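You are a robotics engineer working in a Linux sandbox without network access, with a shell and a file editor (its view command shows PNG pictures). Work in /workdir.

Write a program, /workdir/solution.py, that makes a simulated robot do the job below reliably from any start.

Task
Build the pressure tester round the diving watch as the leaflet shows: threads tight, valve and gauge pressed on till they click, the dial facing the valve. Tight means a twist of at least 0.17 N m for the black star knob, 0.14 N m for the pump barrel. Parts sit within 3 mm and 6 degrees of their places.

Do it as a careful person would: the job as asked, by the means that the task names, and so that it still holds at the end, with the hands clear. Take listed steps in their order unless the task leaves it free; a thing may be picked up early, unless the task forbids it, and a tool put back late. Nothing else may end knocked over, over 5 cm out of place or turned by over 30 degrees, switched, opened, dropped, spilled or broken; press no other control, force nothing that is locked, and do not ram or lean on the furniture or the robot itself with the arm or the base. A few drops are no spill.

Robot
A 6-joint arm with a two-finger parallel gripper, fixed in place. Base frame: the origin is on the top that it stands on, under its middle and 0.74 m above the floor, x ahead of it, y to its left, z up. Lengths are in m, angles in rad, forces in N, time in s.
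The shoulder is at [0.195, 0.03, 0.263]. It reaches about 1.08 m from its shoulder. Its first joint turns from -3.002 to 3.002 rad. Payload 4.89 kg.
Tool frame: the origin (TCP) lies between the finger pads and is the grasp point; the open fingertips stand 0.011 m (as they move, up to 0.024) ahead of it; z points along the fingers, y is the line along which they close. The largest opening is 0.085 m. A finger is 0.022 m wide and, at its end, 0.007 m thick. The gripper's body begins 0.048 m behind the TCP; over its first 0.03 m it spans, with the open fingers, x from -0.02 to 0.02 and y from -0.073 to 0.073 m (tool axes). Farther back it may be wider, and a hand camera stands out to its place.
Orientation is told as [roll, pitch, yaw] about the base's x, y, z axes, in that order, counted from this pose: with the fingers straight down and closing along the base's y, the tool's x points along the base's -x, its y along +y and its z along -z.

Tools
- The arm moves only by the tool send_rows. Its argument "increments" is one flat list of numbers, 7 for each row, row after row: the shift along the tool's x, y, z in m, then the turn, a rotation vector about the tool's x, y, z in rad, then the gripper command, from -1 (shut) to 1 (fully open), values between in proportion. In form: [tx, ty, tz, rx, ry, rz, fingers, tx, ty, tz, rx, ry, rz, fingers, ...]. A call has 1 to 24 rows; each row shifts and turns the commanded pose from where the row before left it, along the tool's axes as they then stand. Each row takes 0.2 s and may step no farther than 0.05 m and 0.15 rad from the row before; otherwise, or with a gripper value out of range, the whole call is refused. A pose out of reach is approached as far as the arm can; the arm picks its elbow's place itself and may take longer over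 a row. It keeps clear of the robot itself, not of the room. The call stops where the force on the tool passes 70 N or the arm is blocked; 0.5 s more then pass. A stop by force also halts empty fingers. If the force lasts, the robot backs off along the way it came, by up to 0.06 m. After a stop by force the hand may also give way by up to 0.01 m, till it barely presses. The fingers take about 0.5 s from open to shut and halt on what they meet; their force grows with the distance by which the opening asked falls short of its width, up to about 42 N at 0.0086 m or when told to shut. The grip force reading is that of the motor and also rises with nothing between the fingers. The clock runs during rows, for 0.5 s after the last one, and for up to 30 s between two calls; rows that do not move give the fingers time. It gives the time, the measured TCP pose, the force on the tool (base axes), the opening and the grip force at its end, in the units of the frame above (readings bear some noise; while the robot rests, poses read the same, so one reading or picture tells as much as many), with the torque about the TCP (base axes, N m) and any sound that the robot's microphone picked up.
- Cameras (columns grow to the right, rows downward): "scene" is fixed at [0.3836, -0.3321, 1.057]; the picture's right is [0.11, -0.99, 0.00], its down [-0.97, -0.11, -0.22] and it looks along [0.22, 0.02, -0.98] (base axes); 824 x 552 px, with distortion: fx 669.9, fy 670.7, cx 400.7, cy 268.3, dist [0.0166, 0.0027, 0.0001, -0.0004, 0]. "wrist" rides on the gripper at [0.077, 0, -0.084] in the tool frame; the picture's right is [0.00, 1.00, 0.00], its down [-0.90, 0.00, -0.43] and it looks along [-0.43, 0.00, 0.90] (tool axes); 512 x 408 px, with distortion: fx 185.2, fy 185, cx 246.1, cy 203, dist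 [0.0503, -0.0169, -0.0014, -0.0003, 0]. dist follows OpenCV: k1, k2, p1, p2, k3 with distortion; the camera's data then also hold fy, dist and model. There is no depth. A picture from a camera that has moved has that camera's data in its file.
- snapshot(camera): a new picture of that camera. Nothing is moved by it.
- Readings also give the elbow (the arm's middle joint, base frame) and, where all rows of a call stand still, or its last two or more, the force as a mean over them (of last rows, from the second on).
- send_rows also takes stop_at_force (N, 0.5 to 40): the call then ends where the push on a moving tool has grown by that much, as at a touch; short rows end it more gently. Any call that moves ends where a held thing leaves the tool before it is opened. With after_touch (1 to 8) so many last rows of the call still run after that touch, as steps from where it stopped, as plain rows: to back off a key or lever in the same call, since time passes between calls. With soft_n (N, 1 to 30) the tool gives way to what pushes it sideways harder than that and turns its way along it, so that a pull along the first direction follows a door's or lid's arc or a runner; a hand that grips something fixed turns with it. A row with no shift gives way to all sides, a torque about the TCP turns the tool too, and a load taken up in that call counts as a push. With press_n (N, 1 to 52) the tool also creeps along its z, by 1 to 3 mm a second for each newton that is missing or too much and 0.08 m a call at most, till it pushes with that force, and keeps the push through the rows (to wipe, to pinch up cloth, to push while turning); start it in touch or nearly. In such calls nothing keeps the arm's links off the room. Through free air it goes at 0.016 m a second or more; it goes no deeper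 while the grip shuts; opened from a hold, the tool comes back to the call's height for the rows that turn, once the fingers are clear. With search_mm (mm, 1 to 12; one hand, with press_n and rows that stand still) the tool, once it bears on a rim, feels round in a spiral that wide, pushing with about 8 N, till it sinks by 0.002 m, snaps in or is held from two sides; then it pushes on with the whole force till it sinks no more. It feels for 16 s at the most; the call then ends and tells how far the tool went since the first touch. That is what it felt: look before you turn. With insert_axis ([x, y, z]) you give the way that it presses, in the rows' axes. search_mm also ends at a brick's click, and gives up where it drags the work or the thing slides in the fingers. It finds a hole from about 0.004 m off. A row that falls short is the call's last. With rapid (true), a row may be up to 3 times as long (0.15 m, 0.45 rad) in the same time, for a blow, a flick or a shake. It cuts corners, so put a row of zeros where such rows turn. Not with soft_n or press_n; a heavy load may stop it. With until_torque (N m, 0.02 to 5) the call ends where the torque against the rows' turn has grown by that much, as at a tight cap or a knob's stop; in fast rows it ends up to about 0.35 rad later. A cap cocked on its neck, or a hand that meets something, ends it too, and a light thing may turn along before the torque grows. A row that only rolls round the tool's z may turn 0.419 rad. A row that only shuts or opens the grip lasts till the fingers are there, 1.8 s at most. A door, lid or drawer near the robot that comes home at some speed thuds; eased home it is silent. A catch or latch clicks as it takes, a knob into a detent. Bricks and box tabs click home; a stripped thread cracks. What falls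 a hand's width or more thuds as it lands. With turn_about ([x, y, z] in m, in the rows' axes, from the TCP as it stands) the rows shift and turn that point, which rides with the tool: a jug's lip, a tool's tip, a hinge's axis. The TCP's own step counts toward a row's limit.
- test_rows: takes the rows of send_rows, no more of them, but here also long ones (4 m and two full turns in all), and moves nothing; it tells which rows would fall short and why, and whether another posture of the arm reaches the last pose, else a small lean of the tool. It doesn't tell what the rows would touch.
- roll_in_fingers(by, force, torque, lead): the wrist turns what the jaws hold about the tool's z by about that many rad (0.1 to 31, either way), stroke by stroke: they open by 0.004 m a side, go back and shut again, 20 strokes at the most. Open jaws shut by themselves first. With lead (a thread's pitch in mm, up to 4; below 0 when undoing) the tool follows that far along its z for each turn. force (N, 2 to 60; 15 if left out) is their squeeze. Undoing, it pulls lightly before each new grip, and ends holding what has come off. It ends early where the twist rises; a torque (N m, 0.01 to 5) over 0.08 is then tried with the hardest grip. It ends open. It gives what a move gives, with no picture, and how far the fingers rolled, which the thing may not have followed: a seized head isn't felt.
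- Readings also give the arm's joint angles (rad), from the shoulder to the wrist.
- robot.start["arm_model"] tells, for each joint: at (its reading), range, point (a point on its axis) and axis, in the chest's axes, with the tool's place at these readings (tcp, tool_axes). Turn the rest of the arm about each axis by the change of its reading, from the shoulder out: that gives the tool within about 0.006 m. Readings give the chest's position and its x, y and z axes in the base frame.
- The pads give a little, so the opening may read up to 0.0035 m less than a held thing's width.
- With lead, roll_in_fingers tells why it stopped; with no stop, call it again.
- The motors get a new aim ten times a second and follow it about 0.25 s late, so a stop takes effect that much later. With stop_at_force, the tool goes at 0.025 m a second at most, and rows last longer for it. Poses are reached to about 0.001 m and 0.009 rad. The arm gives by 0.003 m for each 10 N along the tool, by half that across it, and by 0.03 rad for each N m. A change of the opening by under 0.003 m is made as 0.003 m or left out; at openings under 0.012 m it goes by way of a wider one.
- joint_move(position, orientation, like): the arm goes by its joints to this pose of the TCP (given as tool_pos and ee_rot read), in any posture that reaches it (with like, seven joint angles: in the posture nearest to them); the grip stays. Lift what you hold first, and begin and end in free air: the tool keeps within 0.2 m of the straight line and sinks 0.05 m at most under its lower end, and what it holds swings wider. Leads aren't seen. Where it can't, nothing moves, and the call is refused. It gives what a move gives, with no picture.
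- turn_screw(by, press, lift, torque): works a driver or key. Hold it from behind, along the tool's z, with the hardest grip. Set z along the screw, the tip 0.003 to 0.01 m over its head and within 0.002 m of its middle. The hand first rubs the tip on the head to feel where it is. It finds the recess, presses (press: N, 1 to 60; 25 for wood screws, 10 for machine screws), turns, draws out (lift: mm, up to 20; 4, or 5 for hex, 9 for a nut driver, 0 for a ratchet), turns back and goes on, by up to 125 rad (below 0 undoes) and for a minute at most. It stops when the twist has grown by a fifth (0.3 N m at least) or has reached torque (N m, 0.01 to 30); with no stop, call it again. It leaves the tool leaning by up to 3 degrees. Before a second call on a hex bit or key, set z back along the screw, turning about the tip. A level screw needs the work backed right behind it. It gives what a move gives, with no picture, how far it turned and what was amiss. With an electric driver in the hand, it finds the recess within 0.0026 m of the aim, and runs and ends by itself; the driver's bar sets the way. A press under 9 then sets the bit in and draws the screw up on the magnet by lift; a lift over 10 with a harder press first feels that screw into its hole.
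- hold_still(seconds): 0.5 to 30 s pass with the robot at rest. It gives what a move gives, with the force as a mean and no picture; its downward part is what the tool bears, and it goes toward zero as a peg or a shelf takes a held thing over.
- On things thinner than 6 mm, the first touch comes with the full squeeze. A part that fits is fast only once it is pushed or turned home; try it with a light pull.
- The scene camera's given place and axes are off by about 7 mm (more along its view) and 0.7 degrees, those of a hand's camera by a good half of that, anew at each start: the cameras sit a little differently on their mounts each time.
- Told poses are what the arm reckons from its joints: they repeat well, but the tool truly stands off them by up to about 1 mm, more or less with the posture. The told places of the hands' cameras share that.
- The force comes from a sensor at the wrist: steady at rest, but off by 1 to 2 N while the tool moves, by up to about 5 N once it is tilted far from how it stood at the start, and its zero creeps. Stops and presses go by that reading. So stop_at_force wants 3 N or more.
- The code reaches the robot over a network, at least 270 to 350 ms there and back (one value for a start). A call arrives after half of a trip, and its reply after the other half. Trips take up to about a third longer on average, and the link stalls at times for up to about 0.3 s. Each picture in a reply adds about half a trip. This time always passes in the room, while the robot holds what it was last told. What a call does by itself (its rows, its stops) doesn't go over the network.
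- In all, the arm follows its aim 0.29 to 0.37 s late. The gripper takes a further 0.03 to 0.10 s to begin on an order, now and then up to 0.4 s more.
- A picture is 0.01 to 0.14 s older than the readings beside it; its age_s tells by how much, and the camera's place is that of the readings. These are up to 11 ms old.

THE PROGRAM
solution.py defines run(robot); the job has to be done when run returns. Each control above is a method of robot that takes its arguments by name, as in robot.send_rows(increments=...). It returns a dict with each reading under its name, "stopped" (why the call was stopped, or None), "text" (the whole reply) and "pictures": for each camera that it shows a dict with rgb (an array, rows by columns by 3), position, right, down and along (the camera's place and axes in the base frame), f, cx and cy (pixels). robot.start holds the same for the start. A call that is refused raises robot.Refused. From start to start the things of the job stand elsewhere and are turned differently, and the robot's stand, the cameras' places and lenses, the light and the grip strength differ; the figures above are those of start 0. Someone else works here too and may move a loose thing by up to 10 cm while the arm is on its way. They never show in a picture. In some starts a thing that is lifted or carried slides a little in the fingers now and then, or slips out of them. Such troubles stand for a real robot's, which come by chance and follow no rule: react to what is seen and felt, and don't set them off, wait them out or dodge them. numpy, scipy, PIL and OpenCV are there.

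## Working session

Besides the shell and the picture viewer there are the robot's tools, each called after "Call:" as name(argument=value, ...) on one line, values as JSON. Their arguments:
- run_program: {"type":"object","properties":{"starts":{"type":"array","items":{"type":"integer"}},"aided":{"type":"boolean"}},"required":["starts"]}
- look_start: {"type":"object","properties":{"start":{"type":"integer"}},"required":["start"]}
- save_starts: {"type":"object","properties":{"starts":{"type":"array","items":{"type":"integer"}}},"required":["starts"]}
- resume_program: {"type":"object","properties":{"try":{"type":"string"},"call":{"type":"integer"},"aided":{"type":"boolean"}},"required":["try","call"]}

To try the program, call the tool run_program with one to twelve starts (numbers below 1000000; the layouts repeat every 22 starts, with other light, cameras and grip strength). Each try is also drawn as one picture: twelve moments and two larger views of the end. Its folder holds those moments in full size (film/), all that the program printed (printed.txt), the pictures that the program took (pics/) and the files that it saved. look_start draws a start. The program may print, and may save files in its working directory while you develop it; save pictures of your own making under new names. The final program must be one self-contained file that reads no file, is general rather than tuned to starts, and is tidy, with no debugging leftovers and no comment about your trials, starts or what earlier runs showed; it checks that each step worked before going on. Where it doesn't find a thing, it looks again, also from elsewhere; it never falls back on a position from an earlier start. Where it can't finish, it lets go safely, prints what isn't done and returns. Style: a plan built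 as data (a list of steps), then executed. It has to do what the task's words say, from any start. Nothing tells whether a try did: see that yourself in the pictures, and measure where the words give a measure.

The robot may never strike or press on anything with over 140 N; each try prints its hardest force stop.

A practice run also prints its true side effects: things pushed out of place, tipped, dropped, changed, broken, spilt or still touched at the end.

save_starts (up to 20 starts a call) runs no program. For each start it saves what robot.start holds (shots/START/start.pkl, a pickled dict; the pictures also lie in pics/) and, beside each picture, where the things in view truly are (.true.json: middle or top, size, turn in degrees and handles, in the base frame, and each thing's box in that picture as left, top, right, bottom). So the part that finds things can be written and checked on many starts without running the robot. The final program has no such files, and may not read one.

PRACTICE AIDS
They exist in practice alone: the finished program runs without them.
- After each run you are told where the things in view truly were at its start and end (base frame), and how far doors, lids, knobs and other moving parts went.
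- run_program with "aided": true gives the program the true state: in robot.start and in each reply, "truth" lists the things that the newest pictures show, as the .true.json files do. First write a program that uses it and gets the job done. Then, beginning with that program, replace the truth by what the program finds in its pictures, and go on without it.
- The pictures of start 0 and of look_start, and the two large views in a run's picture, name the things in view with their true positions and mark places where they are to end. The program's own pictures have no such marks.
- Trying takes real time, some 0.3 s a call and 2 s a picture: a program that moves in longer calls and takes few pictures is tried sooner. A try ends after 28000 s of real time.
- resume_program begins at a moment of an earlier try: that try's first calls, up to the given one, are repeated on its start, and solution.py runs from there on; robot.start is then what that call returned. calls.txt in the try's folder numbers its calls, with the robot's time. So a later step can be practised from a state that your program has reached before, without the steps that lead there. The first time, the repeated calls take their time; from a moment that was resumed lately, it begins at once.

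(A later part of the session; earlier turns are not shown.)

```bash
cd /workdir && cat src/00_head.py src/10_solid.py src/20_robot.py src/25_arm.py
```

```text
"""Builds the pressure tester round the diving watch, in the leaflet's order.

Every thing is modelled as a union of tubes and boxes. The same models serve to find the things in
the pictures, to choose grips and to keep the hand clear. Lengths are in m, but the tables of shapes
are in mm. Poses are 4 x 4 matrices in the robot's base frame.
"""
import heapq
import itertools
from dataclasses import dataclass, field, replace
from functools import cached_property, lru_cache

import cv2
import numpy as np
from scipy import ndimage
from scipy.linalg import block_diag
from scipy.spatial.transform import Rotation

MM = 0.001
DEG = np.pi / 180
X, Y, Z = np.eye(3)


class Trouble(Exception):
    """Something did not go as planned; the step may be tried again."""


class Lost(Trouble):
    """The held part has left the fingers."""


class Moved(Trouble):
    """The tester is not where it was."""


class NoWay(Trouble):
    """The arm cannot get to a pose."""


# ---------------------------------------------------------------- poses

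def frame(rotation=np.eye(3), position=(0, 0, 0)):
    rotation, position = np.asarray(rotation, float), np.asarray(position, float)
    pose = np.zeros(np.broadcast_shapes(rotation.shape[:-2], position.shape[:-1]) + (4, 4))
    pose[..., :3, :3], pose[..., :3, 3], pose[..., 3, 3] = rotation, position, 1
    return pose


def shift(position):
    return frame(position=position)


def turn(axis, angle):
    vector = np.asarray(angle, float)[..., None] * np.asarray(axis, float)
    return frame(Rotation.from_rotvec(vector.reshape(-1, 3)).as_matrix().reshape(vector.shape + (3,)))


def inverse(pose):
    rotation = np.swapaxes(pose[..., :3, :3], -1, -2)
    return frame(rotation, -(rotation @ pose[..., :3, 3:])[..., 0])


def apply(pose, points):
    return points @ np.swapaxes(pose[..., :3, :3], -1, -2) + pose[..., None, :3, 3]


def spot(pose, point):
    return pose[..., :3, :3] @ np.asarray(point, float) + pose[..., :3, 3]


def to_step(pose):
    """A pose as six numbers: its shift and its rotation vector."""
    return np.concatenate([pose[..., :3, 3], Rotation.from_matrix(pose[..., :3, :3]).as_rotvec()], -1)


def from_step(step):
    return frame(Rotation.from_rotvec(step[..., 3:]).as_matrix(), step[..., :3])


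def norm(vectors):
    return np.linalg.norm(vectors, axis=-1)


def unit(vectors):
    return vectors / np.maximum(norm(vectors), 1e-12)[..., None]


def angle_between(a, b):
    return np.arccos(np.clip((unit(a) * unit(b)).sum(-1), -1, 1))


def swing(a, b):
    """The least turn that takes direction a to direction b."""
    axis = np.cross(a, b)
    return turn(unit(axis) if norm(axis) > 1e-9 else X, angle_between(a, b))


def heading(pose):
    return np.arctan2(pose[1, 0], pose[0, 0])


def wrap(angle, period=2 * np.pi):
    return (angle + period / 2) % period - period / 2


def round_about(count):
    return np.arange(count) * 2 * np.pi / count


def along(start, end, count):
    """Poses on the straight way from start to end, both included."""
    share = np.linspace(0, 1, count)[:, None]
    turned = Rotation.from_rotvec(share * to_step(inverse(start) @ end)[3:]).as_matrix()
    return frame(start[:3, :3] @ turned, start[:3, 3] + share * (end[:3, 3] - start[:3, 3]))
# ---------------------------------------------------------------- solids

NOTHING = -1
MAT, WOOD, BLUE, BLACK, METAL, BRASS, RED, ORANGE, GLASS, RIM, DIAL, STEEL, WHITE = COLOURS = range(13)


class Solid:
    """A union of boxes (half sizes) and tubes (outer radius, inner radius, half height)."""

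    def __init__(self, poses=np.zeros((0, 4, 4)), sizes=np.zeros((0, 3)), boxes=(), colours=()):
        self.poses, self.sizes = np.asarray(poses, float), np.asarray(sizes, float)
        self.boxes, self.colours = np.asarray(boxes, bool), np.asarray(colours, int)
        self.cache = {}

    def __len__(self):
        return len(self.boxes)

    def __add__(self, other):
        return union([self, other])

    def __getitem__(self, which):
        return Solid(self.poses[which], self.sizes[which], self.boxes[which], self.colours[which])

    def at(self, pose):
        return Solid(pose @ self.poses, self.sizes, self.boxes, self.colours)

    def bounds(self):
        """The lower and upper corners of an upright box round each piece."""
        axes = np.abs(self.poses[:, :3, :3])
        of_box = (axes @ self.sizes[..., None])[..., 0]
        of_tube = axes[..., 2] * self.sizes[:, 2:] + np.sqrt(np.abs(1 - axes[..., 2] ** 2)) * self.sizes[:, :1]
        half = np.where(self.boxes[:, None], of_box, of_tube)
        return self.poses[:, :3, 3] - half, self.poses[:, :3, 3] + half

    def within(self, low, high):
        lows, highs = self.bounds()
        return self[np.all((lows < high) & (highs > low), 1)]

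    def between(self, start, end, radius):
        """The pieces that may come within a radius of the line from start to end."""
        middles, line = self.poses[:, :3, 3] - start, end - start
        off = norm(middles - np.clip(middles @ line / (line @ line), 0, 1)[:, None] * line)
        return self[off < radius + norm(self.sizes)]

    def distance(self, points, cap):
        """The distance of each point from the solid, negative inside it and no more than cap."""
        flat = points.reshape(-1, 3)
        result = np.full(len(flat), float(cap))
        if not len(flat):
            return result.reshape(points.shape[:-1])
        x, y, z = np.ascontiguousarray(flat.T)
        near = self.within(np.array([x.min(), y.min(), z.min()]) - cap, np.array([x.max(), y.max(), z.max()]) + cap)
        lows, highs = near.bounds()
        for pose, size, is_box, low, high in zip(near.poses, near.sizes, near.boxes, lows - cap, highs + cap):
            index = np.flatnonzero((z < high[2]) & (x > low[0]) & (x < high[0]) & (y > low[1]) & (y < high[1]))
            local = np.abs(pose[:3, :3].T @ (flat[index] - pose[:3, 3]).T)
            if is_box:
                beyond = local - size[:, None]
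            else:
                radius = np.hypot(local[0], local[1])
                across = np.maximum(radius - size[0], size[1] - radius) if size[1] else radius - size[0]
                beyond = np.stack([across, local[2] - size[2]])
            gap = np.sqrt((np.maximum(beyond, 0) ** 2).sum(0)) + np.minimum(beyond.max(0), 0)
            result[index] = np.minimum(result[index], gap)
        return result.reshape(points.shape[:-1])

    def cast(self, origin, rays):
        """For rays from an origin: how far each goes till it meets a piece, and which piece that is."""
        origin = np.broadcast_to(origin, rays.shape).reshape(-1, 3).T.astype(np.float32)
        flat = rays.reshape(-1, 3).T.astype(np.float32)
        depth, piece = np.full(flat.shape[1], np.inf, np.float32), np.full(flat.shape[1], NOTHING)
        back = inverse(self.poses).astype(np.float32)
        with np.errstate(all="ignore"):
            for number, (pose, size, is_box) in enumerate(zip(back, self.sizes.astype(np.float32), self.boxes)):
                start, way = pose[:3, :3] @ origin + pose[:3, 3:], pose[:3, :3] @ flat + np.float32(2e-6)
                slabs = slice(0, 3) if is_box else slice(2, 3)
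                middle, half = -start[slabs] / way[slabs], np.abs(size[slabs, None] / way[slabs])
                enter, leave = (middle - half).max(0), (middle + half).min(0)
                if not is_box:
                    square = way[0] ** 2 + way[1] ** 2
                    middle = -(start[0] * way[0] + start[1] * way[1]) / square
                    miss = (start[0] * way[1] - start[1] * way[0]) ** 2 / square
                    half = np.sqrt((size[0] ** 2 - miss) / square)
                    enter, leave = np.maximum(enter, middle - half), np.minimum(leave, middle + half)
                    if size[1]:
                        half = np.sqrt((size[1] ** 2 - miss) / square)
                        enter = np.where(np.abs(enter - middle) < half, middle + half, enter)
                hit = (enter < leave) & (enter > 0) & (enter < depth)
                depth[hit], piece[hit] = enter[hit], number
        return depth.reshape(rays.shape[:-1]), piece.reshape(rays.shape[:-1])

    def colour_of(self, piece):
        return np.append(self.colours, NOTHING)[piece]

    def edges(self, spacing):
        """Points on the pieces' sharp edges, with the edges' directions and the pieces' numbers."""
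        if ("edges", spacing) not in self.cache:
            found = []
            for number, (pose, size, is_box) in enumerate(zip(self.poses, self.sizes, self.boxes)):
                lines = []
                if is_box:
                    for axis, a, b in itertools.product(range(3), (-1, 1), (-1, 1)):
                        share = spread(size[axis], spacing)
                        points = np.roll(np.stack([share, a + 0 * share, b + 0 * share], 1), axis, 1) * size
                        lines.append((points, np.tile(np.eye(3)[axis], (len(share), 1))))
                else:
                    for radius, side in itertools.product(size[:2][size[:2] > 0], (-1, 1)):
                        angle = round_about(max(8, int(2 * np.pi * radius / spacing)))
                        out = np.stack([np.cos(angle), np.sin(angle), 0 * angle], 1)
                        lines.append((out * radius + Z * side * size[2], np.cross(Z, out)))
                found += [(apply(pose, points), way @ pose[:3, :3].T, np.full(len(way), number)) for points, way in lines]
            points, ways, pieces = (np.concatenate(column) for column in zip(*found))
            first = unit(np.cross(ways, (0.36, 0.48, 0.8)))
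            angles = round_about(16)[:, None, None]
            circle = points + 0.2 * MM * (np.cos(angles) * first + np.sin(angles) * np.cross(ways, first))
            filled = np.stack([self[self.colours == colour].distance(circle, MM) < 0 for colour in set(self.colours)])
            share, own_share = filled.any(0).mean(0), filled.mean(1).max(0)
            true = (share < 0.9) & ((np.abs(share - 0.5) > 0.15) | (own_share < 0.35))
            true &= np.isin(np.arange(len(points)), np.unique(np.round(points / MM, 1), axis=0, return_index=True)[1])
            self.cache["edges", spacing] = points[true], ways[true], pieces[true]
        return self.cache["edges", spacing]

    def outline(self, eye, spacing):
        """The sharp edges, and the lines along which the tubes' walls turn away from the eye."""
        found = [self.edges(spacing)]
        for number in np.flatnonzero(~self.boxes):
            pose, size = self.poses[number], self.sizes[number]
            local = pose[:3, :3].T @ (eye - pose[:3, 3])
            if np.hypot(*local[:2]) > 1.2 * size[0] and size[2] > spacing / 2:
                share = spread(size[2], spacing)[:, None]
                for side in (-1, 1):
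                    angle = np.arctan2(local[1], local[0]) + side * np.arccos(size[0] / np.hypot(*local[:2]))
                    points = size[0] * np.array([np.cos(angle), np.sin(angle), 0]) + share * size[2] * Z
                    found.append((apply(pose, points), np.tile(pose[:3, 2], (len(share), 1)), np.full(len(share), number)))
        return [np.concatenate(column) for column in zip(*found)]

    @cached_property
    def middle(self):
        lows, highs = self.bounds()
        return (lows.min(0) + highs.max(0)) / 2

    @cached_property
    def centred(self):
        return self.at(shift(-self.middle))

    @cached_property
    def extent(self):
        """How far the solid reaches from its origin."""
        return norm(np.abs(self.bounds()).max((0, 1)))

    @cached_property
    def spacing(self):
        """A spacing of points that suits the solid's size."""
        lows, highs = self.bounds()
        return max(1.5 * MM, norm(highs.max(0) - lows.min(0)) / 60)

    def skin(self, spacing):
        """Points all over the solid's surface, its corners among them."""
        if ("skin", spacing) not in self.cache:
            found = []
            for pose, size, is_box in zip(self.poses, self.sizes, self.boxes):
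                grids = [np.linspace(-half, half, int(np.ceil(2 * half / spacing)) + 1) for half in size]
                if is_box:
                    points = np.stack(np.meshgrid(*grids), -1).reshape(-1, 3)
                    points = points[np.any(np.abs(points) > size - 1e-9, 1)]
                else:
                    radii = np.linspace(size[1], size[0], int(np.ceil((size[0] - size[1]) / spacing)) + 1)
                    rings = [(r, z) for r in radii for z in grids[2] if r == size[0] or abs(z) > size[2] - 1e-9]
                    points = np.array([(r * np.cos(a), r * np.sin(a), z) for r, z in rings
                                       for a in round_about(max(8, int(2 * np.pi * r / spacing)) if r else 1)])
                found.append(apply(pose, points))
            points = np.concatenate(found)
            self.cache["skin", spacing] = points[self.distance(points, MM) > -0.5 * MM]
        return self.cache["skin", spacing]


def spread(half, spacing):
    count = max(1, int(round(2 * half / spacing)))
    return (np.arange(count) + 0.5) / count * 2 - 1


def union(solids):
    solids = [Solid()] + list(solids)
    return Solid(*[np.concatenate([getattr(s, name) for s in solids]) for name in ("poses", "sizes", "boxes", "colours")])


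def tube(colour, radius, low, high, bore=0.0, x=0.0, y=0.0):
    return Solid([shift(np.array([x, y, (low + high) / 2]) * MM)], [np.array([radius, bore, (high - low) / 2]) * MM],
                 [False], [colour])


def block(colour, xs, ys, zs):
    spans = np.array([xs, ys, zs]) * MM
    return Solid([shift(spans.mean(1))], [np.abs(spans[:, 1] - spans[:, 0]) / 2], [True], [colour])


def bar(colour, start, end, across, width, thickness):
    """A box from start to end; its width lies along the direction across."""
    start, end = np.array(start, float), np.array(end, float)
    way, length = unit(end - start), norm(end - start)
    pose = frame(np.stack([across, np.cross(way, across), way], 1), start * MM)
    return block(colour, (-width / 2, width / 2), (-thickness / 2, thickness / 2), (0, length)).at(pose)


def copies(solid, angles):
    return union(solid.at(turn(Z, angle)) for angle in angles)
# ---------------------------------------------------------------- the robot's shape

WIDEST = 0.085
SHOULDER = np.array([0.06, 0, 0.263])
UPPER_ARM, FOREARM, SIDESTEP, WRIST, HAND = 0.425, 0.392, 0.134, 0.1, 0.242
JOINT_LOW = np.array([-2.967, -1.658, 0.035, -1.152, 0.25, -3.054])
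JOINT_HIGH = np.array([2.967, 1.955, 2.862, 4.765, 2.89, 3.054])
DOWN = frame(np.diag([-1.0, 1, -1]))
ROBOT_PLATE = block(BLACK, (-130, 150), (-210, 130), (58, 102))
ROBOT_BODY = ROBOT_PLATE + tube(BLACK, 30, 0, 1500, x=-89, y=-171)
ROBOT_COLUMN = tube(BLACK, 84, 60, 310, x=60)
CAMERA_MOUNT = shift((0.07685, 0, -0.0844)) @ turn(Y, -25.5 * DEG) @ turn(Z, 90 * DEG)
CAMERA_HOUSING = (bar(BLACK, (88.5, 0, -114), (77, 0, -90), Y, 38, 28)
                  + bar(BLACK, (36, 0, -126), (74, 0, -108), Y, 20, 14))
< truncated lines 334-358 >
... MM)))


@lru_cache(None)
def hand_shape_points(opening_mm, fine):
    solid = gripper_shape(opening_mm) + CAMERA_HOUSING
    points = np.concatenate([solid[[0, 1, 6, 7]].skin(3 * MM), solid.skin(6 * MM)]) if fine else solid.skin(24 * MM)
    return points[np.unique(np.round(points / (2 * MM)), axis=0, return_index=True)[1]]


def hand_points(opening, fine=False):
    return hand_shape_points(int(round(np.clip(opening, 0, WIDEST) / MM)), fine)


def links(joints):
    """The tool's poses, and the arm's corners from the shoulder to the wrist, for rows of joint angles."""
    pan, lift, bend, pitch, yaw, roll = np.atleast_2d(joints).T[..., None]
    out = np.cos(pan) * X + np.sin(pan) * Y
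    side = np.cross(Z, out)
    elbow = SHOULDER + UPPER_ARM * (np.sin(lift) * out + np.cos(lift) * Z)
    first = elbow + FOREARM * (np.sin(lift + bend) * out + np.cos(lift + bend) * Z)
    droop = lift + bend - pitch
    ahead = np.cos(droop) * out - np.sin(droop) * Z
    second = first + SIDESTEP * side
    third = second + WRIST * ahead
    z = np.cos(yaw) * side - np.sin(yaw) * np.cross(ahead, side)
    x = -ahead * np.cos(roll) - np.cross(z, ahead) * np.sin(roll)
    corners = (SHOULDER + 0.135 * side, elbow + 0.135 * side, elbow + 0.019 * side, first + 0.019 * side, first, second, third)
    return frame(np.stack([x, np.cross(z, x), z], -1), third + HAND * z), corners


def joints_for(poses):
    """Joint angles for tool poses, in the posture that the arm starts in; NaN where there are none."""
    poses = poses.reshape(-1, 4, 4)
    x, z = poses[:, :3, 0], poses[:, :3, 2]
    wrist = poses[:, :3, 3] - HAND * z - SHOULDER
    with np.errstate(invalid="ignore"):
        pan = np.arctan2(wrist[:, 1], wrist[:, 0]) - np.arcsin(SIDESTEP / np.hypot(wrist[:, 0], wrist[:, 1]))
        out = np.cos(pan)[:, None] * X + np.sin(pan)[:, None] * Y
        yaw = np.arccos((z * np.cross(Z, out)).sum(1))
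        droop = np.arctan2(-(z * out).sum(1), -z[:, 2])
        ahead = np.cos(droop)[:, None] * out - np.sin(droop)[:, None] * Z
        far, high = (wrist * out).sum(1) - WRIST * np.cos(droop), wrist[:, 2] + WRIST * np.sin(droop)
        bend = np.arccos((far ** 2 + high ** 2 - UPPER_ARM ** 2 - FOREARM ** 2) / (2 * UPPER_ARM * FOREARM))
        lift = np.arctan2(far, high) - np.arctan2(FOREARM * np.sin(bend), UPPER_ARM + FOREARM * np.cos(bend))
        pitch = wrap(lift + bend - droop - 1.8) + 1.8
        roll = np.arctan2(-(np.cross(z, ahead) * x).sum(1), -(ahead * x).sum(1))
    return np.stack([pan, lift, bend, pitch, yaw, roll], 1)


ARM_LINKS = ((0, 1, 8, 0.080), (2, 3, 12, 0.070), (4, 5, 4, 0.066), (5, 6, 3, 0.057))
HAND_BALLS = np.array([(0, s * 68, z, 24) for s in (1, -1) for z in (-89, -65, -42)]
                      + [(0, s * 47, z, 15) for s in (1, -1) for z in (-20, 5)]
                      + [(83, 0, -102, 24), (-43, 0, -104, 26)] + [(0, 0, z, 45) for z in (-85, -130, -180, -230)]) * MM


def arm_balls(corners):
    """Balls that cover the arm's links: their middles and their radii."""
    middles = [corners[a] + (corners[b] - corners[a]) * share for a, b, count, _ in ARM_LINKS
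               for share in np.linspace(0, 1, count)]
    return np.stack(middles, 1), np.concatenate([[radius] * count for _, _, count, radius in ARM_LINKS])


def arm_shape(joints):
    """A rough solid round the arm and the hand."""
    poses, corners = links(joints)
    middles, radii = arm_balls(corners)
    balls = zip(np.vstack([middles[0], apply(poses[0], HAND_BALLS[:, :3])]), np.append(radii, HAND_BALLS[:, 3]) / MM)
    return union(tube(BLACK, radius, -0.8 * radius, 0.8 * radius).at(shift(middle)) for middle, radius in balls)


def off_line(points, start, end):
    line, offset = (end - start)[:, None], points - start[:, None]
    return norm(offset - np.clip((offset * line).sum(-1) / (line * line).sum(-1), 0, 1)[..., None] * line)


def arm_room(joints, world, cap=0.03):
    """The least gap that the arm keeps from the robot itself and from the world; -1 beyond its joints' ranges."""
    room = np.full(len(joints), -1.0)
    slack = np.minimum(joints - JOINT_LOW, JOINT_HIGH - joints)
    valid = np.all(slack > 0.03, 1) & (joints[:, 2] > 0.2)
    if valid.any():
        poses, corners = links(joints[valid])
        arm, arm_radii = arm_balls(corners)
        balls = np.concatenate([arm, apply(poses, HAND_BALLS[:, :3])], 1)
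        radii = np.concatenate([arm_radii, HAND_BALLS[:, 3]])
        outer, hand = slice(20, None), slice(len(arm_radii), None)
        gaps = [ROBOT_BODY.distance(balls, 0.12) - radii,
                ROBOT_COLUMN.distance(balls[:, 10:], 0.12) - radii[10:],
                off_line(balls[:, outer], corners[0], corners[1]) - 0.074 - radii[outer],
                off_line(balls[:, hand], corners[2], corners[3]) - 0.052 - radii[hand],
                world.distance(arm[:, 7:], 0.12) - arm_radii[7:] - 0.005]
        room[valid] = np.minimum(np.concatenate(gaps, 1).min(1), cap)
    return room


def room_for(points, poses, world, cap):
    """The least gap between points that ride on the tool and the world, for each of the tool's poses."""
    poses = poses.reshape(-1, 4, 4)
    batch = max(1, 150000 // len(points))
    gaps = [world.distance(apply(poses[i:i + batch], points), cap).min(1) for i in range(0, len(poses), batch)]
    return np.concatenate(gaps) if gaps else np.zeros(0)
# ---------------------------------------------------------------- moving the arm

GIVE = np.array([0.00015, 0.00015, 0.0003])
FAST, CARRY, SLOW = 0.045, 0.016, 0.008
ABOVE_ALL, ROOMY = 0.105, 0.025
NEUTRAL_JOINTS = np.array([[pan, lift, bend, lift + bend, np.pi / 2, 0] for pan in np.arange(-1.7, 1.7, 0.45)
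                           for lift, bend in ((0.15, 1.7), (0.45, 1.35))])


class Arm:
    """Sends motions and keeps the latest readings."""

    def __init__(self, robot):
        self.robot = robot
        self.asked = WIDEST
        self.rest_force = np.zeros(3)
        self.offset = np.zeros(3)
        self.clicks = 0
        self.carry()
        self.note(robot.start)

    def carry(self, solid=Solid(), in_hand=np.eye(4)):
        """Notes what rides in the fingers."""
        self.held = solid.at(in_hand)
        self.carried = apply(in_hand, solid.skin(8 * MM)) if len(solid) else np.zeros((0, 3))

    def points(self, fine=False):
        return np.concatenate([hand_points(self.opening, fine), self.carried])

    def note(self, reply):
        self.reply = reply
        self.pose = frame(Rotation.from_euler("xyz", reply["ee_rot"]).as_matrix(), reply["tool_pos"] + self.offset) @ DOWN
        self.joints = np.delete(reply["joint angles"], 2)
        self.opening = reply["opening"]
        self.grip_force = reply["gripper_force"]
        self.force = np.array(reply.get("mean force", reply["wrist_force"]))
        self.twist = -self.pose[:3, 2] @ reply["torque"]
        self.clicks += any(sound in str(reply.get("heard")) for sound in ("click", "snap"))
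        return reply

    def agree_with(self, tool):
        """Draws the readings toward the tool's place as the hand's camera tells it."""
        change = 0.3 * np.clip(tool[:3, 3] - self.pose[:3, 3], -MM, MM)
        self.offset, self.pose = self.offset + change, shift(change) @ self.pose

    @property
    def load(self):
        """The force on the tool, less what it read when last in free air."""
        return self.force - self.rest_force

    @property
    def aim(self):
        """The commanded pose, which lies beyond the measured one by what the arm gives under load."""
        if norm(self.load) < 3:
            return self.pose
        return self.pose @ shift(-GIVE * (self.pose[:3, :3].T @ self.load))

    def tare(self):
        self.rest_force = self.force

    def rows(self, steps):
        fingers = np.full((len(steps), 1), np.clip(2 * self.asked / WIDEST - 1, -1, 1))
        return np.hstack([steps, fingers]).ravel().tolist()

    def send(self, steps, **options):
        """Runs rows, and says whether a force or twist stopped them."""
        for first in range(0, len(steps), 24):
            try:
                reply = self.note(self.robot.send_rows(increments=self.rows(steps[first:first + 24]), **options))
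            except self.robot.Refused as refusal:
                raise Trouble(f"a move was refused: {refusal}")
            is_empty = self.grip_force < 1 or self.opening < 0.002
            if "left the tool" in str(reply["stopped"]) or len(self.held) and is_empty:
                raise Lost("the part slipped out of the fingers")
            if reply["stopped"]:
                return True
            if any(key.startswith("out of reach") for key in reply):
                raise Trouble("a pose was out of reach")
        return False

    def wait(self, rows=1, **options):
        return self.send(np.zeros((rows, 6)), **options)

    def grip(self, opening, steps=np.zeros((0, 6)), **options):
        """Opens or shuts the fingers, and then runs rows."""
        self.asked = float(np.clip(opening, 0, WIDEST))
        return self.send(np.vstack([np.zeros(6), steps]), **options)

    def open_wide(self, world):
        """Opens the empty fingers fully, first rising as far as that needs."""
        if self.asked < WIDEST and not len(self.held):
            poses = shift(np.outer((0, 0.02, 0.04, 0.07, 0.1, 0.14), Z)) @ self.pose
            self.line(poses[np.argmax(room_for(hand_points(WIDEST), poses, world, 0.015))], 0.03)
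            self.grip(WIDEST)

    def steps_to(self, goal, pace):
        start = self.aim
        size = max(norm(goal[:3, 3] - start[:3, 3]) / pace, norm(to_step(inverse(start) @ goal)[3:]) / min(0.14, 8 * pace))
        poses = along(start, goal, int(size) + 2)
        return to_step(inverse(poses[:-1]) @ poses[1:])

    def line(self, goal, pace=SLOW, **options):
        return self.send(self.steps_to(goal, pace), **options)

    def push(self, force):
        """Pushes straight down with about that force, allowing for the way in which the arm gives."""
        return self.line(self.pose @ shift(GIVE * (self.pose[:3, :3].T @ (-Z * force))), 0.002)

    def settle(self, goal, within=0.4 * MM):
        """Takes out what is left between the measured pose and the goal."""
        for _ in range(3):
            error = to_step(inverse(self.pose) @ goal)
            if norm(error[:3]) < within and norm(error[3:]) < 10 * within:
                return
            self.send(np.vstack([self.steps_to(goal, SLOW), np.zeros(6)]))

    def accepts(self, poses):
        """Whether the robot itself finds this way within reach."""
        poses = np.concatenate([self.pose[None], poses])
        poses = poses[np.unique(np.linspace(0, len(poses) - 1, 25).round().astype(int))]
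        try:
            reply = self.robot.test_rows(increments=self.rows(to_step(inverse(poses[:-1]) @ poses[1:])))
        except self.robot.Refused:
            return False
        return "would fall short" not in reply

    def follow(self, poses, pace):
        """Runs through closely spaced poses, easing in and out."""
        poses = np.concatenate([self.aim[None], poses])
        steps = to_step(inverse(poses[:-1]) @ poses[1:])
        length = np.concatenate([[0], np.cumsum(np.maximum(norm(steps[:, :3]) / pace, norm(steps[:, 3:]) / (0.05 + 1.9 * pace)) + 1e-6)])
        strides = np.ones(int(length[-1]) + 3)
        strides[[0, -2, -1]] = 0.5, 0.6, 0.2
        marks = np.interp(np.cumsum(strides) / strides.sum() * length[-1], length, np.arange(len(poses)))
        index = np.minimum(marks.astype(int), len(steps) - 1)
        stops = np.concatenate([poses[:1], poses[index] @ from_step(steps[index] * (marks - index)[:, None])])
        if self.send(to_step(inverse(stops[:-1]) @ stops[1:])):
            raise Trouble("the arm met something on its way")


def joint_way(start, end):
    return np.linspace(start, end, int(np.abs((end - start) * (1.6, 1.6, 1.2, 0.8, 0.8, 0.35)).max() / 0.04) + 2)


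def find_way(start, goal, points, world, barred, narrows):
    """A clear way for the arm and for points that ride on the tool, or None.

    Between its ends it keeps above all parts. For the length of the narrows it may stay as tight as its ends are.
    """
    ends = np.stack([start, goal])
    poses = links(ends)[0]
    lifts = [shift(Z * height) @ poses for height in (0.04, 0.09, 0.15, 0.22)]
    backs = [poses @ shift(-Z * depth) for depth in (0.05, 0.12)]
    neutral = np.concatenate([NEUTRAL_JOINTS + np.eye(6)[5] * roll for roll in ends[:, 5]])
    nodes = np.concatenate([joints_for(np.concatenate(lifts + backs)), neutral])
    nodes = np.concatenate([ends, nodes[arm_room(nodes, world) > 0.008]])
    spare = 0.008
    end_room, end_arm_room = room_for(points, poses, world, ROOMY), arm_room(ends, world, spare)
    end_height = apply(poses, points)[..., 2].min(1)

    def is_clear(a, b):
        way = joint_way(nodes[a], nodes[b])
        tool = links(way)[0]
        off_end = np.maximum(norm(tool[:, None, :3, 3] - poses[:, :3, 3]) - narrows, 0)
        aside = norm(tool[:, None, :2, 3] - poses[:, :2, 3])
        if np.any(apply(tool, points)[..., 2].min(1) < np.minimum(ABOVE_ALL, (end_height + aside).min(1) - 0.04)):
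            return False
        if np.any(arm_room(way, world) < np.minimum(spare, (end_arm_room - 0.004 + 0.05 * off_end).min(1))):
            return False
        need = np.minimum(ROOMY, (end_room - 0.002 + 0.1 * off_end).min(1))
        return np.all(room_for(points, tool, world, 2 * ROOMY) >= need)

    cost = norm((nodes[:, None] - nodes) * (1.5, 1.5, 1, 0.5, 0.5, 0.3)) + 0.15
    queue, done = [(0, 0, (0,))], set()
    while queue:
        _, spent, route = heapq.heappop(queue)
        node = route[-1]
        if node in done or route[-2:] in barred or (len(route) > 1 and not is_clear(*route[-2:])):
            continue
        if node == 1:
            return route, np.concatenate([joint_way(nodes[a], nodes[b])[1:] for a, b in zip(route, route[1:])])
        done.add(node)
        for other in set(range(len(nodes))) - done:
            total = spent + cost[node, other]
            heapq.heappush(queue, (total + (other != 1) * cost[other, 1], total, route + (other,)))
    return None


def travel(arm, goal, world):
    """Takes the tool through free air to a pose."""
    ends, barred = joints_for(np.stack([arm.pose, goal])), set()
    for _ in range(0 if np.isnan(ends).any() else 4):
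        way = find_way(*ends, arm.points(), world, barred, 0) or find_way(*ends, arm.points(), world, barred, 0.12)
        if way is None:
            break
        route, joints = way
        poses = links(joints)[0]
        if arm_room(joints, Solid()).min() > 0.02 or arm.accepts(poses):
            arm.follow(poses, CARRY if len(arm.held) else FAST)
            arm.tare()
            return
        barred.add(route[-2:] if len(barred) % 2 == 0 else route[:2])
    raise NoWay("no clear way for the arm")
```

```bash
cd /workdir && sed -n 12,42p src/20_robot.py && cat src/30_parts.py src/40_view.py
```

```text
CAMERA_MOUNT = shift((0.07685, 0, -0.0844)) @ turn(Y, -25.5 * DEG) @ turn(Z, 90 * DEG)
CAMERA_HOUSING = (bar(BLACK, (88.5, 0, -114), (77, 0, -90), Y, 38, 28)
                  + bar(BLACK, (36, 0, -126), (74, 0, -108), Y, 20, 14))


def fingertip(opening):
    """How far the fingertips stand ahead of the TCP."""
    return min(np.sqrt(0.05715 ** 2 - (opening / 2 - 0.0049) ** 2) - 0.0320, 0.0246)


@lru_cache(None)
def gripper_shape(opening_mm):
    half, tip = opening_mm / 2, fingertip(opening_mm * MM) / MM
    knee = (0, np.interp(opening_mm, (0, 60, 85), (57, 66, 67.5)), np.interp(opening_mm, (0, 60, 85), (-64, -82, -89)))
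    ankle = (0, half + 26, tip - 50)
    finger = union([block(BLACK, (-11, 11), (half, half + 7), (tip - 37.5, tip)),
                    block(BLACK, (-8, 8), (half + 7, half + 14), (tip - 42, tip - 6)),
                    block(BLACK, (-13.5, 13.5), (half + 1, half + 34), (tip - 56, tip - 41)),
                    bar(BLACK, (0, 12.7, -80), (0, half + 7.5, tip - 43), X, 38, 14),
                    bar(BLACK, ankle, knee, X, 27, 17),
                    bar(BLACK, (0, 30, -84), np.add(knee, (0, 7, 0)), X, 25, 20)])
    return union([copies(finger, (0, np.pi)), block(BLACK, (-15, 15), (-44, 44), (-106, -68)),
                  block(BLACK, (-15, 15), (-28, 28), (-68, -49)), tube(BLACK, 38.5, -200, -106),
                  block(BLACK, (-56, -31), (-17, 17), (-123, -86))])


def gripper(opening):
    return gripper_shape(int(round(np.clip(opening, 0, WIDEST) / MM)))


@lru_cache(None)
# ---------------------------------------------------------------- the things' shapes
# A part's z is the axis along which it goes on, and its origin is the middle of its lower end.

ROD_CIRCLE, ROD_ANGLES = 46, np.array([90, 210, 330]) * DEG
PLATE_TOP, STUD_X, VALVE_Y = 22, 98.1, -25.7

BASE = union([block(BLUE, (-64, 124.5), (-61.3, 56.5), (1, 22)),
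              tube(METAL, 25.1, 22, 31, bore=4.2), tube(BLACK, 4.2, 22, 22.5),
              tube(METAL, 11.8, 22, 25.4, x=STUD_X), tube(METAL, 5, 25.4, 33.4, x=STUD_X),
              copies(tube(STEEL, 2.7, 22, 133, x=ROD_CIRCLE) + tube(METAL, 4.8, 22, 25.6, x=ROD_CIRCLE), ROD_ANGLES)])
RING = tube(BLACK, 30, 1.5, 3.5, bore=25.2)
STAND = union([tube(BLACK, 4, 0, 9), tube(BLACK, 8.6, 9, 12), tube(BLACK, 6, 12, 33), tube(BLACK, 18, 33, 38.3)])
WATCH = union([tube(METAL, 14.2, 0, 3.5), tube(METAL, 16.7, 3.5, 10), tube(BLACK, 16.7, 10, 12.8, bore=13.9),
               tube(DIAL, 13.9, 10, 12.5), block(METAL, (-1.8, 1.8), (-20, -16.5), (4.7, 8.3)),
               copies(union([block(METAL, (13, 20), (8.5, 10.7), (3.5, 8)), block(METAL, (13, 20), (-10.7, -8.5), (3.5, 8)),
                             block(METAL, (18.3, 19.7), (-8.5, 8.5), (4, 5.4))]), (0, np.pi))])
CYLINDER = tube(GLASS, 29.5, 0, 79.5, bore=26.5) + tube(RIM, 29.5, 79.5, 80, bore=26.5)
LIP_SEAL = tube(ORANGE, 24.3, 0, 5.8, bore=19.9) + tube(ORANGE, 29.9, 5.8, 12, bore=19.9)
LID = union([tube(METAL, 34, 0, 9), tube(METAL, 11.9, 9, 25), tube(BRASS, 3.5, 25, 34),
             tube(BRASS, 5.4, 9, 12, y=VALVE_Y), tube(BRASS, 2.9, 12, 19.5, y=VALVE_Y),
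             copies(block(METAL, (28, ROD_CIRCLE - 3), (-10.1, 10.1), (0, 9))
                    + tube(METAL, 10.1, 0, 9, bore=2.9, x=ROD_CIRCLE), ROD_ANGLES)])
KNOB = union([tube(BRASS, 7, 0, 6, bore=2.8), tube(BLACK, 10.8, 6, 16.2, bore=3),
              copies(tube(BLACK, 4.2, 6, 16.2, x=8.3), round_about(6))])
VALVE = tube(BRASS, 5.7, 0, 14) + tube(RED, 6.6, 14, 24.5)
GAUGE = tube(BRASS, 7.8, 0, 21, bore=4.5) + union([tube(BLACK, 24.8, -9, 7.5), tube(METAL, 24.8, 7.5, 9.5, bore=22),
                                                   tube(WHITE, 22, 7.5, 9)]).at(shift(43.9 * MM * Z) @ turn(X, np.pi / 2))
BARREL = union([tube(BRASS, 11.7, 0, 13, bore=5), tube(BRASS, 10.9, 13, 77.7, bore=8.5), tube(BRASS, 12.7, 77.7, 92, bore=8.5)])
PLUNGER = union([tube(WHITE, 7.5, 0, 12.5), tube(WHITE, 6, 12.5, 17), tube(STEEL, 2.9, 17, 62.7), tube(BLACK, 6.9, 62.7, 68),
                 tube(BLACK, 9.1, 68, 75.8), tube(RED, 13.9, 75.8, 87), tube(RED, 11.4, 87, 90)])

SEAL_BOARD = union([block(WOOD, (-96, 96), (-139.7, 139.7), (0, 8)), tube(WOOD, 18, 8, 15, bore=15, x=-53.5, y=-5.5),
                    tube(WOOD, 8.2, 8, 19, bore=4.5, x=41.5, y=-11.3)]
                   + [block(WOOD, (-96, -18), (y - 3, y + 3), (8, 16)) for y in (-82.8, -107)])
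PUMP_BOARD = union([block(WOOD, (-96, 96), (-139.7, 139.7), (0, 8)), tube(WOOD, 17, 8, 17.5, x=-12.2, y=-80),
                    tube(WOOD, 11, 8, 44, bore=8.5, x=46.5, y=96.5)]
                   + [tube(WOOD, 3.2, 8, 17, x=x, y=y) for x, y in ((-55, 25), (-55.5, 103), (58, 10))])
KNOB_BOARD = block(WOOD, (-90, 90), (-29.7, 29.7), (0, 8))
GEAR_BOARD = block(WOOD, (-88, 88), (-139, 139), (0, 8))
GEARS = union([block(BRASS, (18, 84), (-130, 130), (8, 62))]
              + [tube(BRASS, radius, 8, 45, x=-47, y=y) + tube(BRASS, 8, 45, 62, x=-47, y=y)
                 for y, radius in ((-98, 32), (-18, 23), (48, 18), (102, 17))])
LEAFLET = block(WHITE, (-211, 211), (0, 303), (-4, 0)).at(turn(X, 60 * DEG))
LEAFLET_FOOT = (block(WHITE, (-210, 210), (3, 96), (-1, 0)) + block(BLUE, (67, 174), (14, 82), (0, 0.4))).at(turn(X, 60 * DEG))


def tilts(direction, *degrees):
    """A direction, and others all round it at the given angles."""
    rings = [turn(Z, round_about(int(round(np.sin(angle * DEG) * 24)))) @ turn(Y, angle * DEG) for angle in degrees]
    return np.concatenate([swing(Z, direction) @ ring for ring in [np.eye(4)[None]] + rings])[:, :3, 2]


ANY_WAY_UP = turn(Y, np.arange(0, 181, 15) * DEG)[:, :3, 2]
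UPRIGHT = Z[None]


@dataclass(eq=False)
class Kind:
    """A sort of thing: its shape, which of its directions may point up, and the heights on which it may rest."""
    name: str
    solid: Solid
    ups: np.ndarray
    folds: int = 0
    floors: tuple = (0, 8, PLATE_TOP)
    turns: int = 24
    grain: float = 4 * MM
    faintness: float = 0

    @cached_property
    def tumbled(self):
        """The same sort of thing, lying any way up."""
        if self.folds == 1:
            return replace(self, ups=np.vstack([tilts(Z, 16, 32, 50, 70, 90), tilts(-Z, 16, 32, 50, 70)]))
        return replace(self, ups=ANY_WAY_UP[:7] if self in (ring, cylinder) else ANY_WAY_UP)


base = Kind("tester base", BASE, UPRIGHT, 1, (0,), 48, 8 * MM)
leaflet = Kind("leaflet", LEAFLET_FOOT, UPRIGHT, 1, (0,), 90, 12 * MM)
seal_board = Kind("seal board", SEAL_BOARD, UPRIGHT, 1, (0,), 72, 8 * MM)
pump_board = Kind("pump board", PUMP_BOARD, UPRIGHT, 1, (0,), 72, 8 * MM)
knob_board = Kind("knob board", KNOB_BOARD, UPRIGHT, 1, (0,), 72, 8 * MM)
gear_board = Kind("gear board", GEAR_BOARD, UPRIGHT, 1, (0,), 72, 8 * MM)
ring = Kind("black seal ring", RING, ANY_WAY_UP[:3], floors=(0, 8, 16, PLATE_TOP, 24))
stand = Kind("watch stand", STAND, ANY_WAY_UP)
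watch = Kind("diving watch", WATCH, np.vstack([tilts(Z, 16, 32), tilts(-Z, 20)]), 1)
laid_ring = Kind("black seal ring with its mirror image in the boss", tube(BLACK, 30, 1.5, 3.5), ring.ups)
cylinder = Kind("clear cylinder", CYLINDER, ANY_WAY_UP[[0, 1, 5, 6]], faintness=0.1)
lip_seal = Kind("orange lip seal", LIP_SEAL, ANY_WAY_UP[[0, 1, 2, 10, 11, 12]])
lid = Kind("chamber lid", LID, tilts(Z, 14), 1, turns=36)
knob = Kind("black star knob", KNOB, ANY_WAY_UP, 6)
valve = Kind("red bleed valve", VALVE, ANY_WAY_UP)
gauge = Kind("pressure gauge", GAUGE, np.vstack([tilts(Y, 16), tilts(-Y, 16), tilts(Z, 16), [X, -X]]), 1)
barrel = Kind("pump barrel", BARREL, ANY_WAY_UP[[0, 5, 6, 7, 12]], turns=36)
plunger = Kind("pump plunger", PLUNGER, ANY_WAY_UP[[0, 5, 6, 7, 12]], turns=36, faintness=0.06)
# ---------------------------------------------------------------- pictures

# Shades of each colour: log(red / green), log(blue / green) and log brightness, then the spread of each.
SHADES = [(MAT, -.14, -.18, .1, .02, .02, .25), (MAT, -.13, -.19, -.4, .03, .03, .3),
          (WOOD, .17, -.27, .1, .025, .035, .25), (WOOD, .2, -.32, -.5, .04, .06, .35),
          (NOTHING, -.06, -.21, 0, .035, .02, .3), (NOTHING, .02, -.235, 0, .035, .022, .3), (NOTHING, .09, -.255, 0, .035, .025, .3),
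          (BLUE, -.19, .23, -.15, .06, .05, .25), (BLUE, -.16, .13, -.7, .06, .07, .3), (BLUE, -.1, .13, .15, .04, .04, .15),
          (BLACK, .02, -.01, -.95, .045, .05, .3), (BLACK, .02, 0, -.45, .03, .035, .2),
          (BLACK, .09, -.12, -.65, .04, .05, .2), (BLACK, -.05, -.08, -.65, .035, .04, .2),
          (METAL, .01, 0, .25, .03, .035, .3), (METAL, .02, -.03, -.3, .06, .06, .3),
          (BRASS, .22, -.64, -.25, .08, .08, .35), (BRASS, .1, -.45, .2, .05, .11, .25), (BRASS, .03, -.15, .5, .03, .1, .1),
          (RED, .85, -.1, -.45, .14, .07, .35), (RED, .55, -.12, -.3, .15, .06, .4),
          (ORANGE, .61, -.38, -.2, .05, .04, .25), (ORANGE, .6, -.37, -.9, .08, .07, .3),
          (GLASS, -.19, -.13, -.1, .025, .025, .2), (GLASS, -.1, -.125, -.1, .035, .028, .2),
          (GLASS, -.02, -.145, -.1, .035, .028, .2), (GLASS, .06, -.18, -.1, .035, .025, .2),
          (RIM, -.135, -.096, 0, .025, .022, .15), (RIM, -.054, -.04, .1, .035, .03, .2),
          (RIM, -.01, -.105, 0, .035, .022, .15), (RIM, .07, -.155, 0, .028, .022, .15),
          (DIAL, -.13, .15, -.5, .07, .07, .35), (DIAL, -.03, .04, .1, .04, .04, .35),
          (STEEL, -.03, -.02, -.2, .12, .14, .35),
          (WHITE, .03, -.04, .4, .03, .04, .25), (WHITE, .04, -.08, -.05, .05, .05, .25)]
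SHADE_LOW, SHADE_STEP, SHADE_COUNT = np.array([-.6, -1.1, -2]), np.array([.02, .02, .1]), (90, 90, 28)
MAT_COLOUR = np.array([0.85, 1, 0.81])
WHITE_LEVEL = 25000


@lru_cache(None)
def likeness_table():
    """For every shade, how well it fits each colour: from -1 to 1, stored as 0 to 200."""
    axes = [low + step * (np.arange(count) + 0.5) for low, step, count in zip(SHADE_LOW, SHADE_STEP, SHADE_COUNT)]
    density, count = np.zeros((len(COLOURS) + 1,) + SHADE_COUNT, np.float32), np.zeros(len(COLOURS) + 1, np.float32)
    for colour, *numbers in SHADES:
        bells = [np.exp(-0.5 * ((axis - mean) / width) ** 2) / width for axis, mean, width in zip(axes, numbers, numbers[3:])]
        density[colour] += np.einsum("i,j,k->ijk", *bells)
        count[colour] += 1
    density = density.reshape(len(count), -1).T / count
    share = np.full(len(count), 0.03, np.float32)
    share[[MAT, WOOD, NOTHING, RIM]] = 0.12, 0.12, 0.12, 0
    odds = np.log((density[:, :-1] + 1) / (density @ share + 1.5)[:, None])
    return np.round(np.clip(odds, -2, 2) * 50 + 100).astype(np.uint8)


def shade_index(samples):
    logs = np.log(samples.astype(np.float32) / WHITE_LEVEL + 0.15)
    shades = (logs[..., 0] - logs[..., 1], logs[..., 2] - logs[..., 1], logs.mean(-1))
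    return np.ravel_multi_index([((s - low) / step).astype(int) for s, low, step in zip(shades, SHADE_LOW, SHADE_STEP)],
                                SHADE_COUNT, mode="clip")


def likeness(samples, colours):
    return likeness_table()[shade_index(samples), colours] / 100 - 1


class Camera:
    """What is learnt about a camera on the way: how it truly sits on its mount, and how it shows the mat."""

    def __init__(self):
        self.error = np.eye(4)
        self.mat = np.array([140.0, 165, 135])


class View:
    """A picture, freed of distortion and colour cast, and the pose from which it was taken."""

    def __init__(self, picture, camera, tool=None, opening=WIDEST, held=Solid()):
        self.camera, self.tool, self.opening, self.held = camera, tool, opening, held
        self.focal, self.middle = picture["f"], np.array([picture["cx"], picture["cy"]])
        lens = np.array([[self.focal, 0, self.middle[0]], [0, picture["fy"], self.middle[1]], [0, 0, 1]])
        ideal = np.array([[self.focal, 0, self.middle[0]], [0, self.focal, self.middle[1]], [0, 0, 1]])
        self.size = picture["rgb"].shape[1::-1]
        maps = cv2.initUndistortRectifyMap(lens, np.array(picture["dist"], float), None, ideal, self.size, cv2.CV_32FC1)
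        self.filled = ((maps[0] > 1) & (maps[0] < self.size[0] - 2) & (maps[1] > 1) & (maps[1] < self.size[1] - 2))[::2, ::2]
        image = cv2.GaussianBlur(picture["rgb"].astype(np.float32), (0, 0), 0.6)
        some = image[::3, ::3].reshape(-1, 3)
        green = some[(some[:, 1] > 1.07 * some[:, [0, 2]].max(1)) & (some[:, 1] > 90)]
        if len(green) > 0.03 * len(some):
            camera.mat = np.median(green, 0)
        image = cv2.remap(image, *maps, cv2.INTER_CUBIC) * (WHITE_LEVEL * MAT_COLOUR / camera.mat)
        self.image = np.clip(image, 0, 65535).astype(np.uint16)
        axes = np.stack([picture["right"], picture["down"], picture["along"]], 1)
        self.told = frame(Rotation.from_matrix(axes).as_matrix(), picture["position"])
        self.depths = {}

    @property
    def pose(self):
        return self.told @ self.camera.error

    @property
    def eye(self):
        return self.pose[:3, 3]

    def project(self, points):
        """The pixels and depths of points."""
        local = (points - self.eye) @ self.pose[:3, :3]
        return self.focal * local[..., :2] / np.maximum(local[..., 2:], 1e-3) + self.middle, local[..., 2]

    def rays(self, pixels):
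        flat = (pixels - self.middle) / self.focal
        return np.concatenate([flat, np.ones_like(flat[..., :1])], -1) @ self.pose[:3, :3].T

    def grid(self):
        """Every second pixel."""
        return np.stack(np.meshgrid(*map(np.arange, self.filled.shape[::-1])), -1) * 2 + 0.5

    def free_depths(self):
        """How far the camera sees, at the grid's pixels, before the robot or what it holds gets in the way."""
        key = (self.held, tuple(np.round(self.camera.error[:3, 3] / MM)))
        if key not in self.depths:
            robot = ROBOT_PLATE if self.tool is None else ROBOT_PLATE + (gripper(self.opening) + self.held).at(self.tool)
            depths = np.where(self.filled, np.minimum(robot.cast(self.eye, self.rays(self.grid()))[0], 9), 0)
            self.depths = {key: ndimage.minimum_filter(depths, 3, mode="constant")}
        return self.depths[key]

    def free_depth(self, pixels):
        index = np.clip(pixels // 2, 0, np.array(self.filled.shape[::-1]) - 1).astype(int)
        return self.free_depths()[index[..., 1], index[..., 0]]

    def sees(self, points):
        pixels, depth = self.project(points)
        return (depth > 0.02) & (depth < self.free_depth(pixels))

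    def sample(self, pixels):
        return cv2.remap(self.image, pixels.astype(np.float32), None, cv2.INTER_LINEAR).astype(np.float32)


# ---------------------------------------------------------------- fitting shapes to pictures

@dataclass
class Match:
    """How the edges of a shape lie against those in a picture."""
    points: np.ndarray
    pieces: np.ndarray
    slopes: np.ndarray
    offsets: np.ndarray
    weights: np.ndarray
    clear: np.ndarray


def match_edges(view, solid, pose, reach, others=Solid()):
    """Looks for the solid's edges in the picture, up to reach pixels from where they are expected."""
    eye = spot(inverse(pose), view.eye)
    points, ways, pieces = solid.outline(eye, solid.spacing)
    seen = view.sees(apply(pose, points))
    points, ways, pieces = points[seen], ways[seen], pieces[seen]
    around = others.between(view.eye, pose[:3, 3], solid.extent).at(inverse(pose))
    scene = solid + around[around.colours != GLASS]
    seen = scene[scene.colours != GLASS].cast(eye, points - eye)[0] > 1 - 0.8 * MM / norm(points - eye)
    points, ways, pieces = points[seen], ways[seen], pieces[seen]
    if not len(points):
        return None
    to_camera = inverse(view.pose) @ pose
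    local, ways = apply(to_camera, points), ways @ to_camera[:3, :3].T
    flat = local[:, :2] / local[:, 2:]
    ahead = ways[:, :2] - flat * ways[:, 2:]
    across = unit(ahead)[:, ::-1] * (1, -1)
    slopes = np.hstack([across, -(across * flat).sum(1, keepdims=True)]) * view.focal / local[:, 2:]
    steps = np.arange(-2 * reach - 3, 2 * reach + 4) / 2
    pixels = (view.focal * flat + view.middle)[:, None] + steps[:, None] * across[:, None]
    profile = sum(view.sample(pixels + side * unit(ahead)[:, None]) for side in (-1, 0, 1)) / 3

    change = (profile[:, 2:] - profile[:, :-2]) / WHITE_LEVEL
    grey = change.mean(-1, keepdims=True)
    contrast = norm(grey + (change - grey) * np.where(np.isin(solid.colours[pieces], (GLASS, RIM)), 4, 2)[:, None, None])
    before, here, after = contrast[:, 1:-3], contrast[:, 2:-2], contrast[:, 3:-1]

    beside = view.rays(pixels[:, 2 * reach + 3 + np.array([-2, 2])]) @ pose[:3, :3]
    first, second = solid.colour_of(solid.cast(eye, beside)[1]).T
    agreement = 1
    for own, other, side in ((first, second, profile[:, :-6]), (second, first, profile[:, 6:])):
        fits = np.where((own == NOTHING)[:, None], 0.4 - 0.6 * likeness(side, other[:, None]), likeness(side, own[:, None]))
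        agreement = agreement * np.clip(0.65 + 0.55 * fits, 0.15, 1)

    strength = np.where((here > before) & (here >= after), here ** 2 / (here ** 2 + 0.06 ** 2), 0) * agreement
    steps = steps[3:-3]
    best = np.arange(len(points)), (strength * here ** 0.3 * np.exp(-0.7 * (steps / reach) ** 2)).argmax(1)
    offsets = steps[best[1]] + 0.25 * (after - before)[best] / np.maximum((2 * here - before - after)[best], 1e-6)
    clear = np.minimum(norm(ahead) * 1.5, 1) * np.where(first == second, 0.25, 1)
    return Match(points, pieces, slopes, np.where(strength[best] > 0, offsets, 0), strength[best] * clear, clear)


def spread_of(shift_mm, turn_deg):
    """The information matrix for a pose that is known to so much along and about its axes."""
    return np.diag(np.concatenate([np.broadcast_to(shift_mm, 3) * MM, np.broadcast_to(turn_deg, 3) * DEG]) ** -2.0)


LOOSE = spread_of(5, 8)
MOUNT = spread_of(4, 0.5)


def fit(views, solid, pose, reaches=(5, 4, 3, 2, 2), known=LOOSE, others=Solid(), camera=None):
    """The pose at which the solid's edges fit the pictures best. A camera's mount is corrected with it."""
    prior = pose
    for reach in reaches:
        rows, offsets, weights = [np.zeros((0, 12))], [np.zeros(0)], [np.zeros(0)]
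        for view in views:
            match = match_edges(view, solid, pose, reach, others)
            if match:
                to_camera = inverse(view.pose) @ pose
                own = match.slopes @ to_camera[:3, :3]
                mount = -np.hstack([match.slopes, np.cross(apply(to_camera, match.points), match.slopes)])
                rows.append(np.hstack([own, np.cross(match.points, own), mount * (view.camera is camera)]))
                offsets.append(match.offsets)
                weights.append(match.weights)
        rows, offsets, weights = np.concatenate(rows), np.concatenate(offsets), np.concatenate(weights)
        held = block_diag(known, MOUNT)
        pull = -held @ np.concatenate([to_step(inverse(prior) @ pose), to_step(camera.error if camera else np.eye(4))])
        step = np.zeros(12)
        for width in np.array([1.5, 0.9, 0.6, 0.45]) * reach:
            trust = weights / (1 + ((offsets - rows @ step) / width) ** 2) ** 2
            step = np.linalg.solve((rows.T * trust) @ rows + held, rows.T @ (trust * offsets) + pull)
        pose = pose @ from_step(step[:6])
        if camera:
            camera.error = camera.error @ from_step(step[6:])
    return pose


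def edge_score(views, solid, pose, others=Solid()):
    """The share of the solid's edges that the pictures show where they should be."""
    matches = [match for match in (match_edges(view, solid, pose, 2, others) for view in views) if match]
    found = sum((match.weights * np.exp(-match.offsets ** 2)).sum() for match in matches)
    return found / (sum(match.clear.sum() for match in matches) + 5)


def colour_score(views, solid, pose, others=Solid()):
    """How well the pictures show the solid's colours inside its outline, and others just outside: -1 to 1."""
    placed, inside, outside = solid.at(pose), [], []
    for view in views:
        pixels = view.project(apply(pose, solid.edges(solid.spacing)[0]))[0]
        low, high = np.maximum(pixels.min(0) - 5, 0), np.minimum(pixels.max(0) + 5, view.size)
        if np.any(high - low < 8):
            continue
        stride = max(1, np.sqrt(np.prod(high - low)) / 45)
        grid = np.stack(np.meshgrid(*[np.arange(a, b, stride) for a, b in zip(low, high)]), -1)
        rays = view.rays(grid)
        depth, piece = placed.cast(view.eye, rays)
        if np.all(piece == NOTHING):
            continue
        gap, nearest = ndimage.distance_transform_edt(piece == NOTHING, return_indices=True)
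        around = others.between(view.eye, pose[:3, 3], solid.extent)
        cover = np.minimum(around[around.colours != GLASS].cast(view.eye, rays)[0], view.free_depth(grid))
        seen = depth[tuple(nearest)] < cover + 2 * MM
        fits = likeness(view.sample(grid), solid.colours[piece[tuple(nearest)]])
        inside.extend(fits[seen & (gap == 0)])
        outside.extend(-fits[seen & (gap * stride > 1.5) & (gap <= max(1.5, 4 / stride))])
    return 0.65 * np.sum(inside) / (len(inside) + 20) + 0.35 * np.sum(outside) / (len(outside) + 20)


def score(views, solid, pose, others=Solid()):
    return (edge_score(views, solid, pose, others) + colour_score(views, solid, pose, others)) / 2
```

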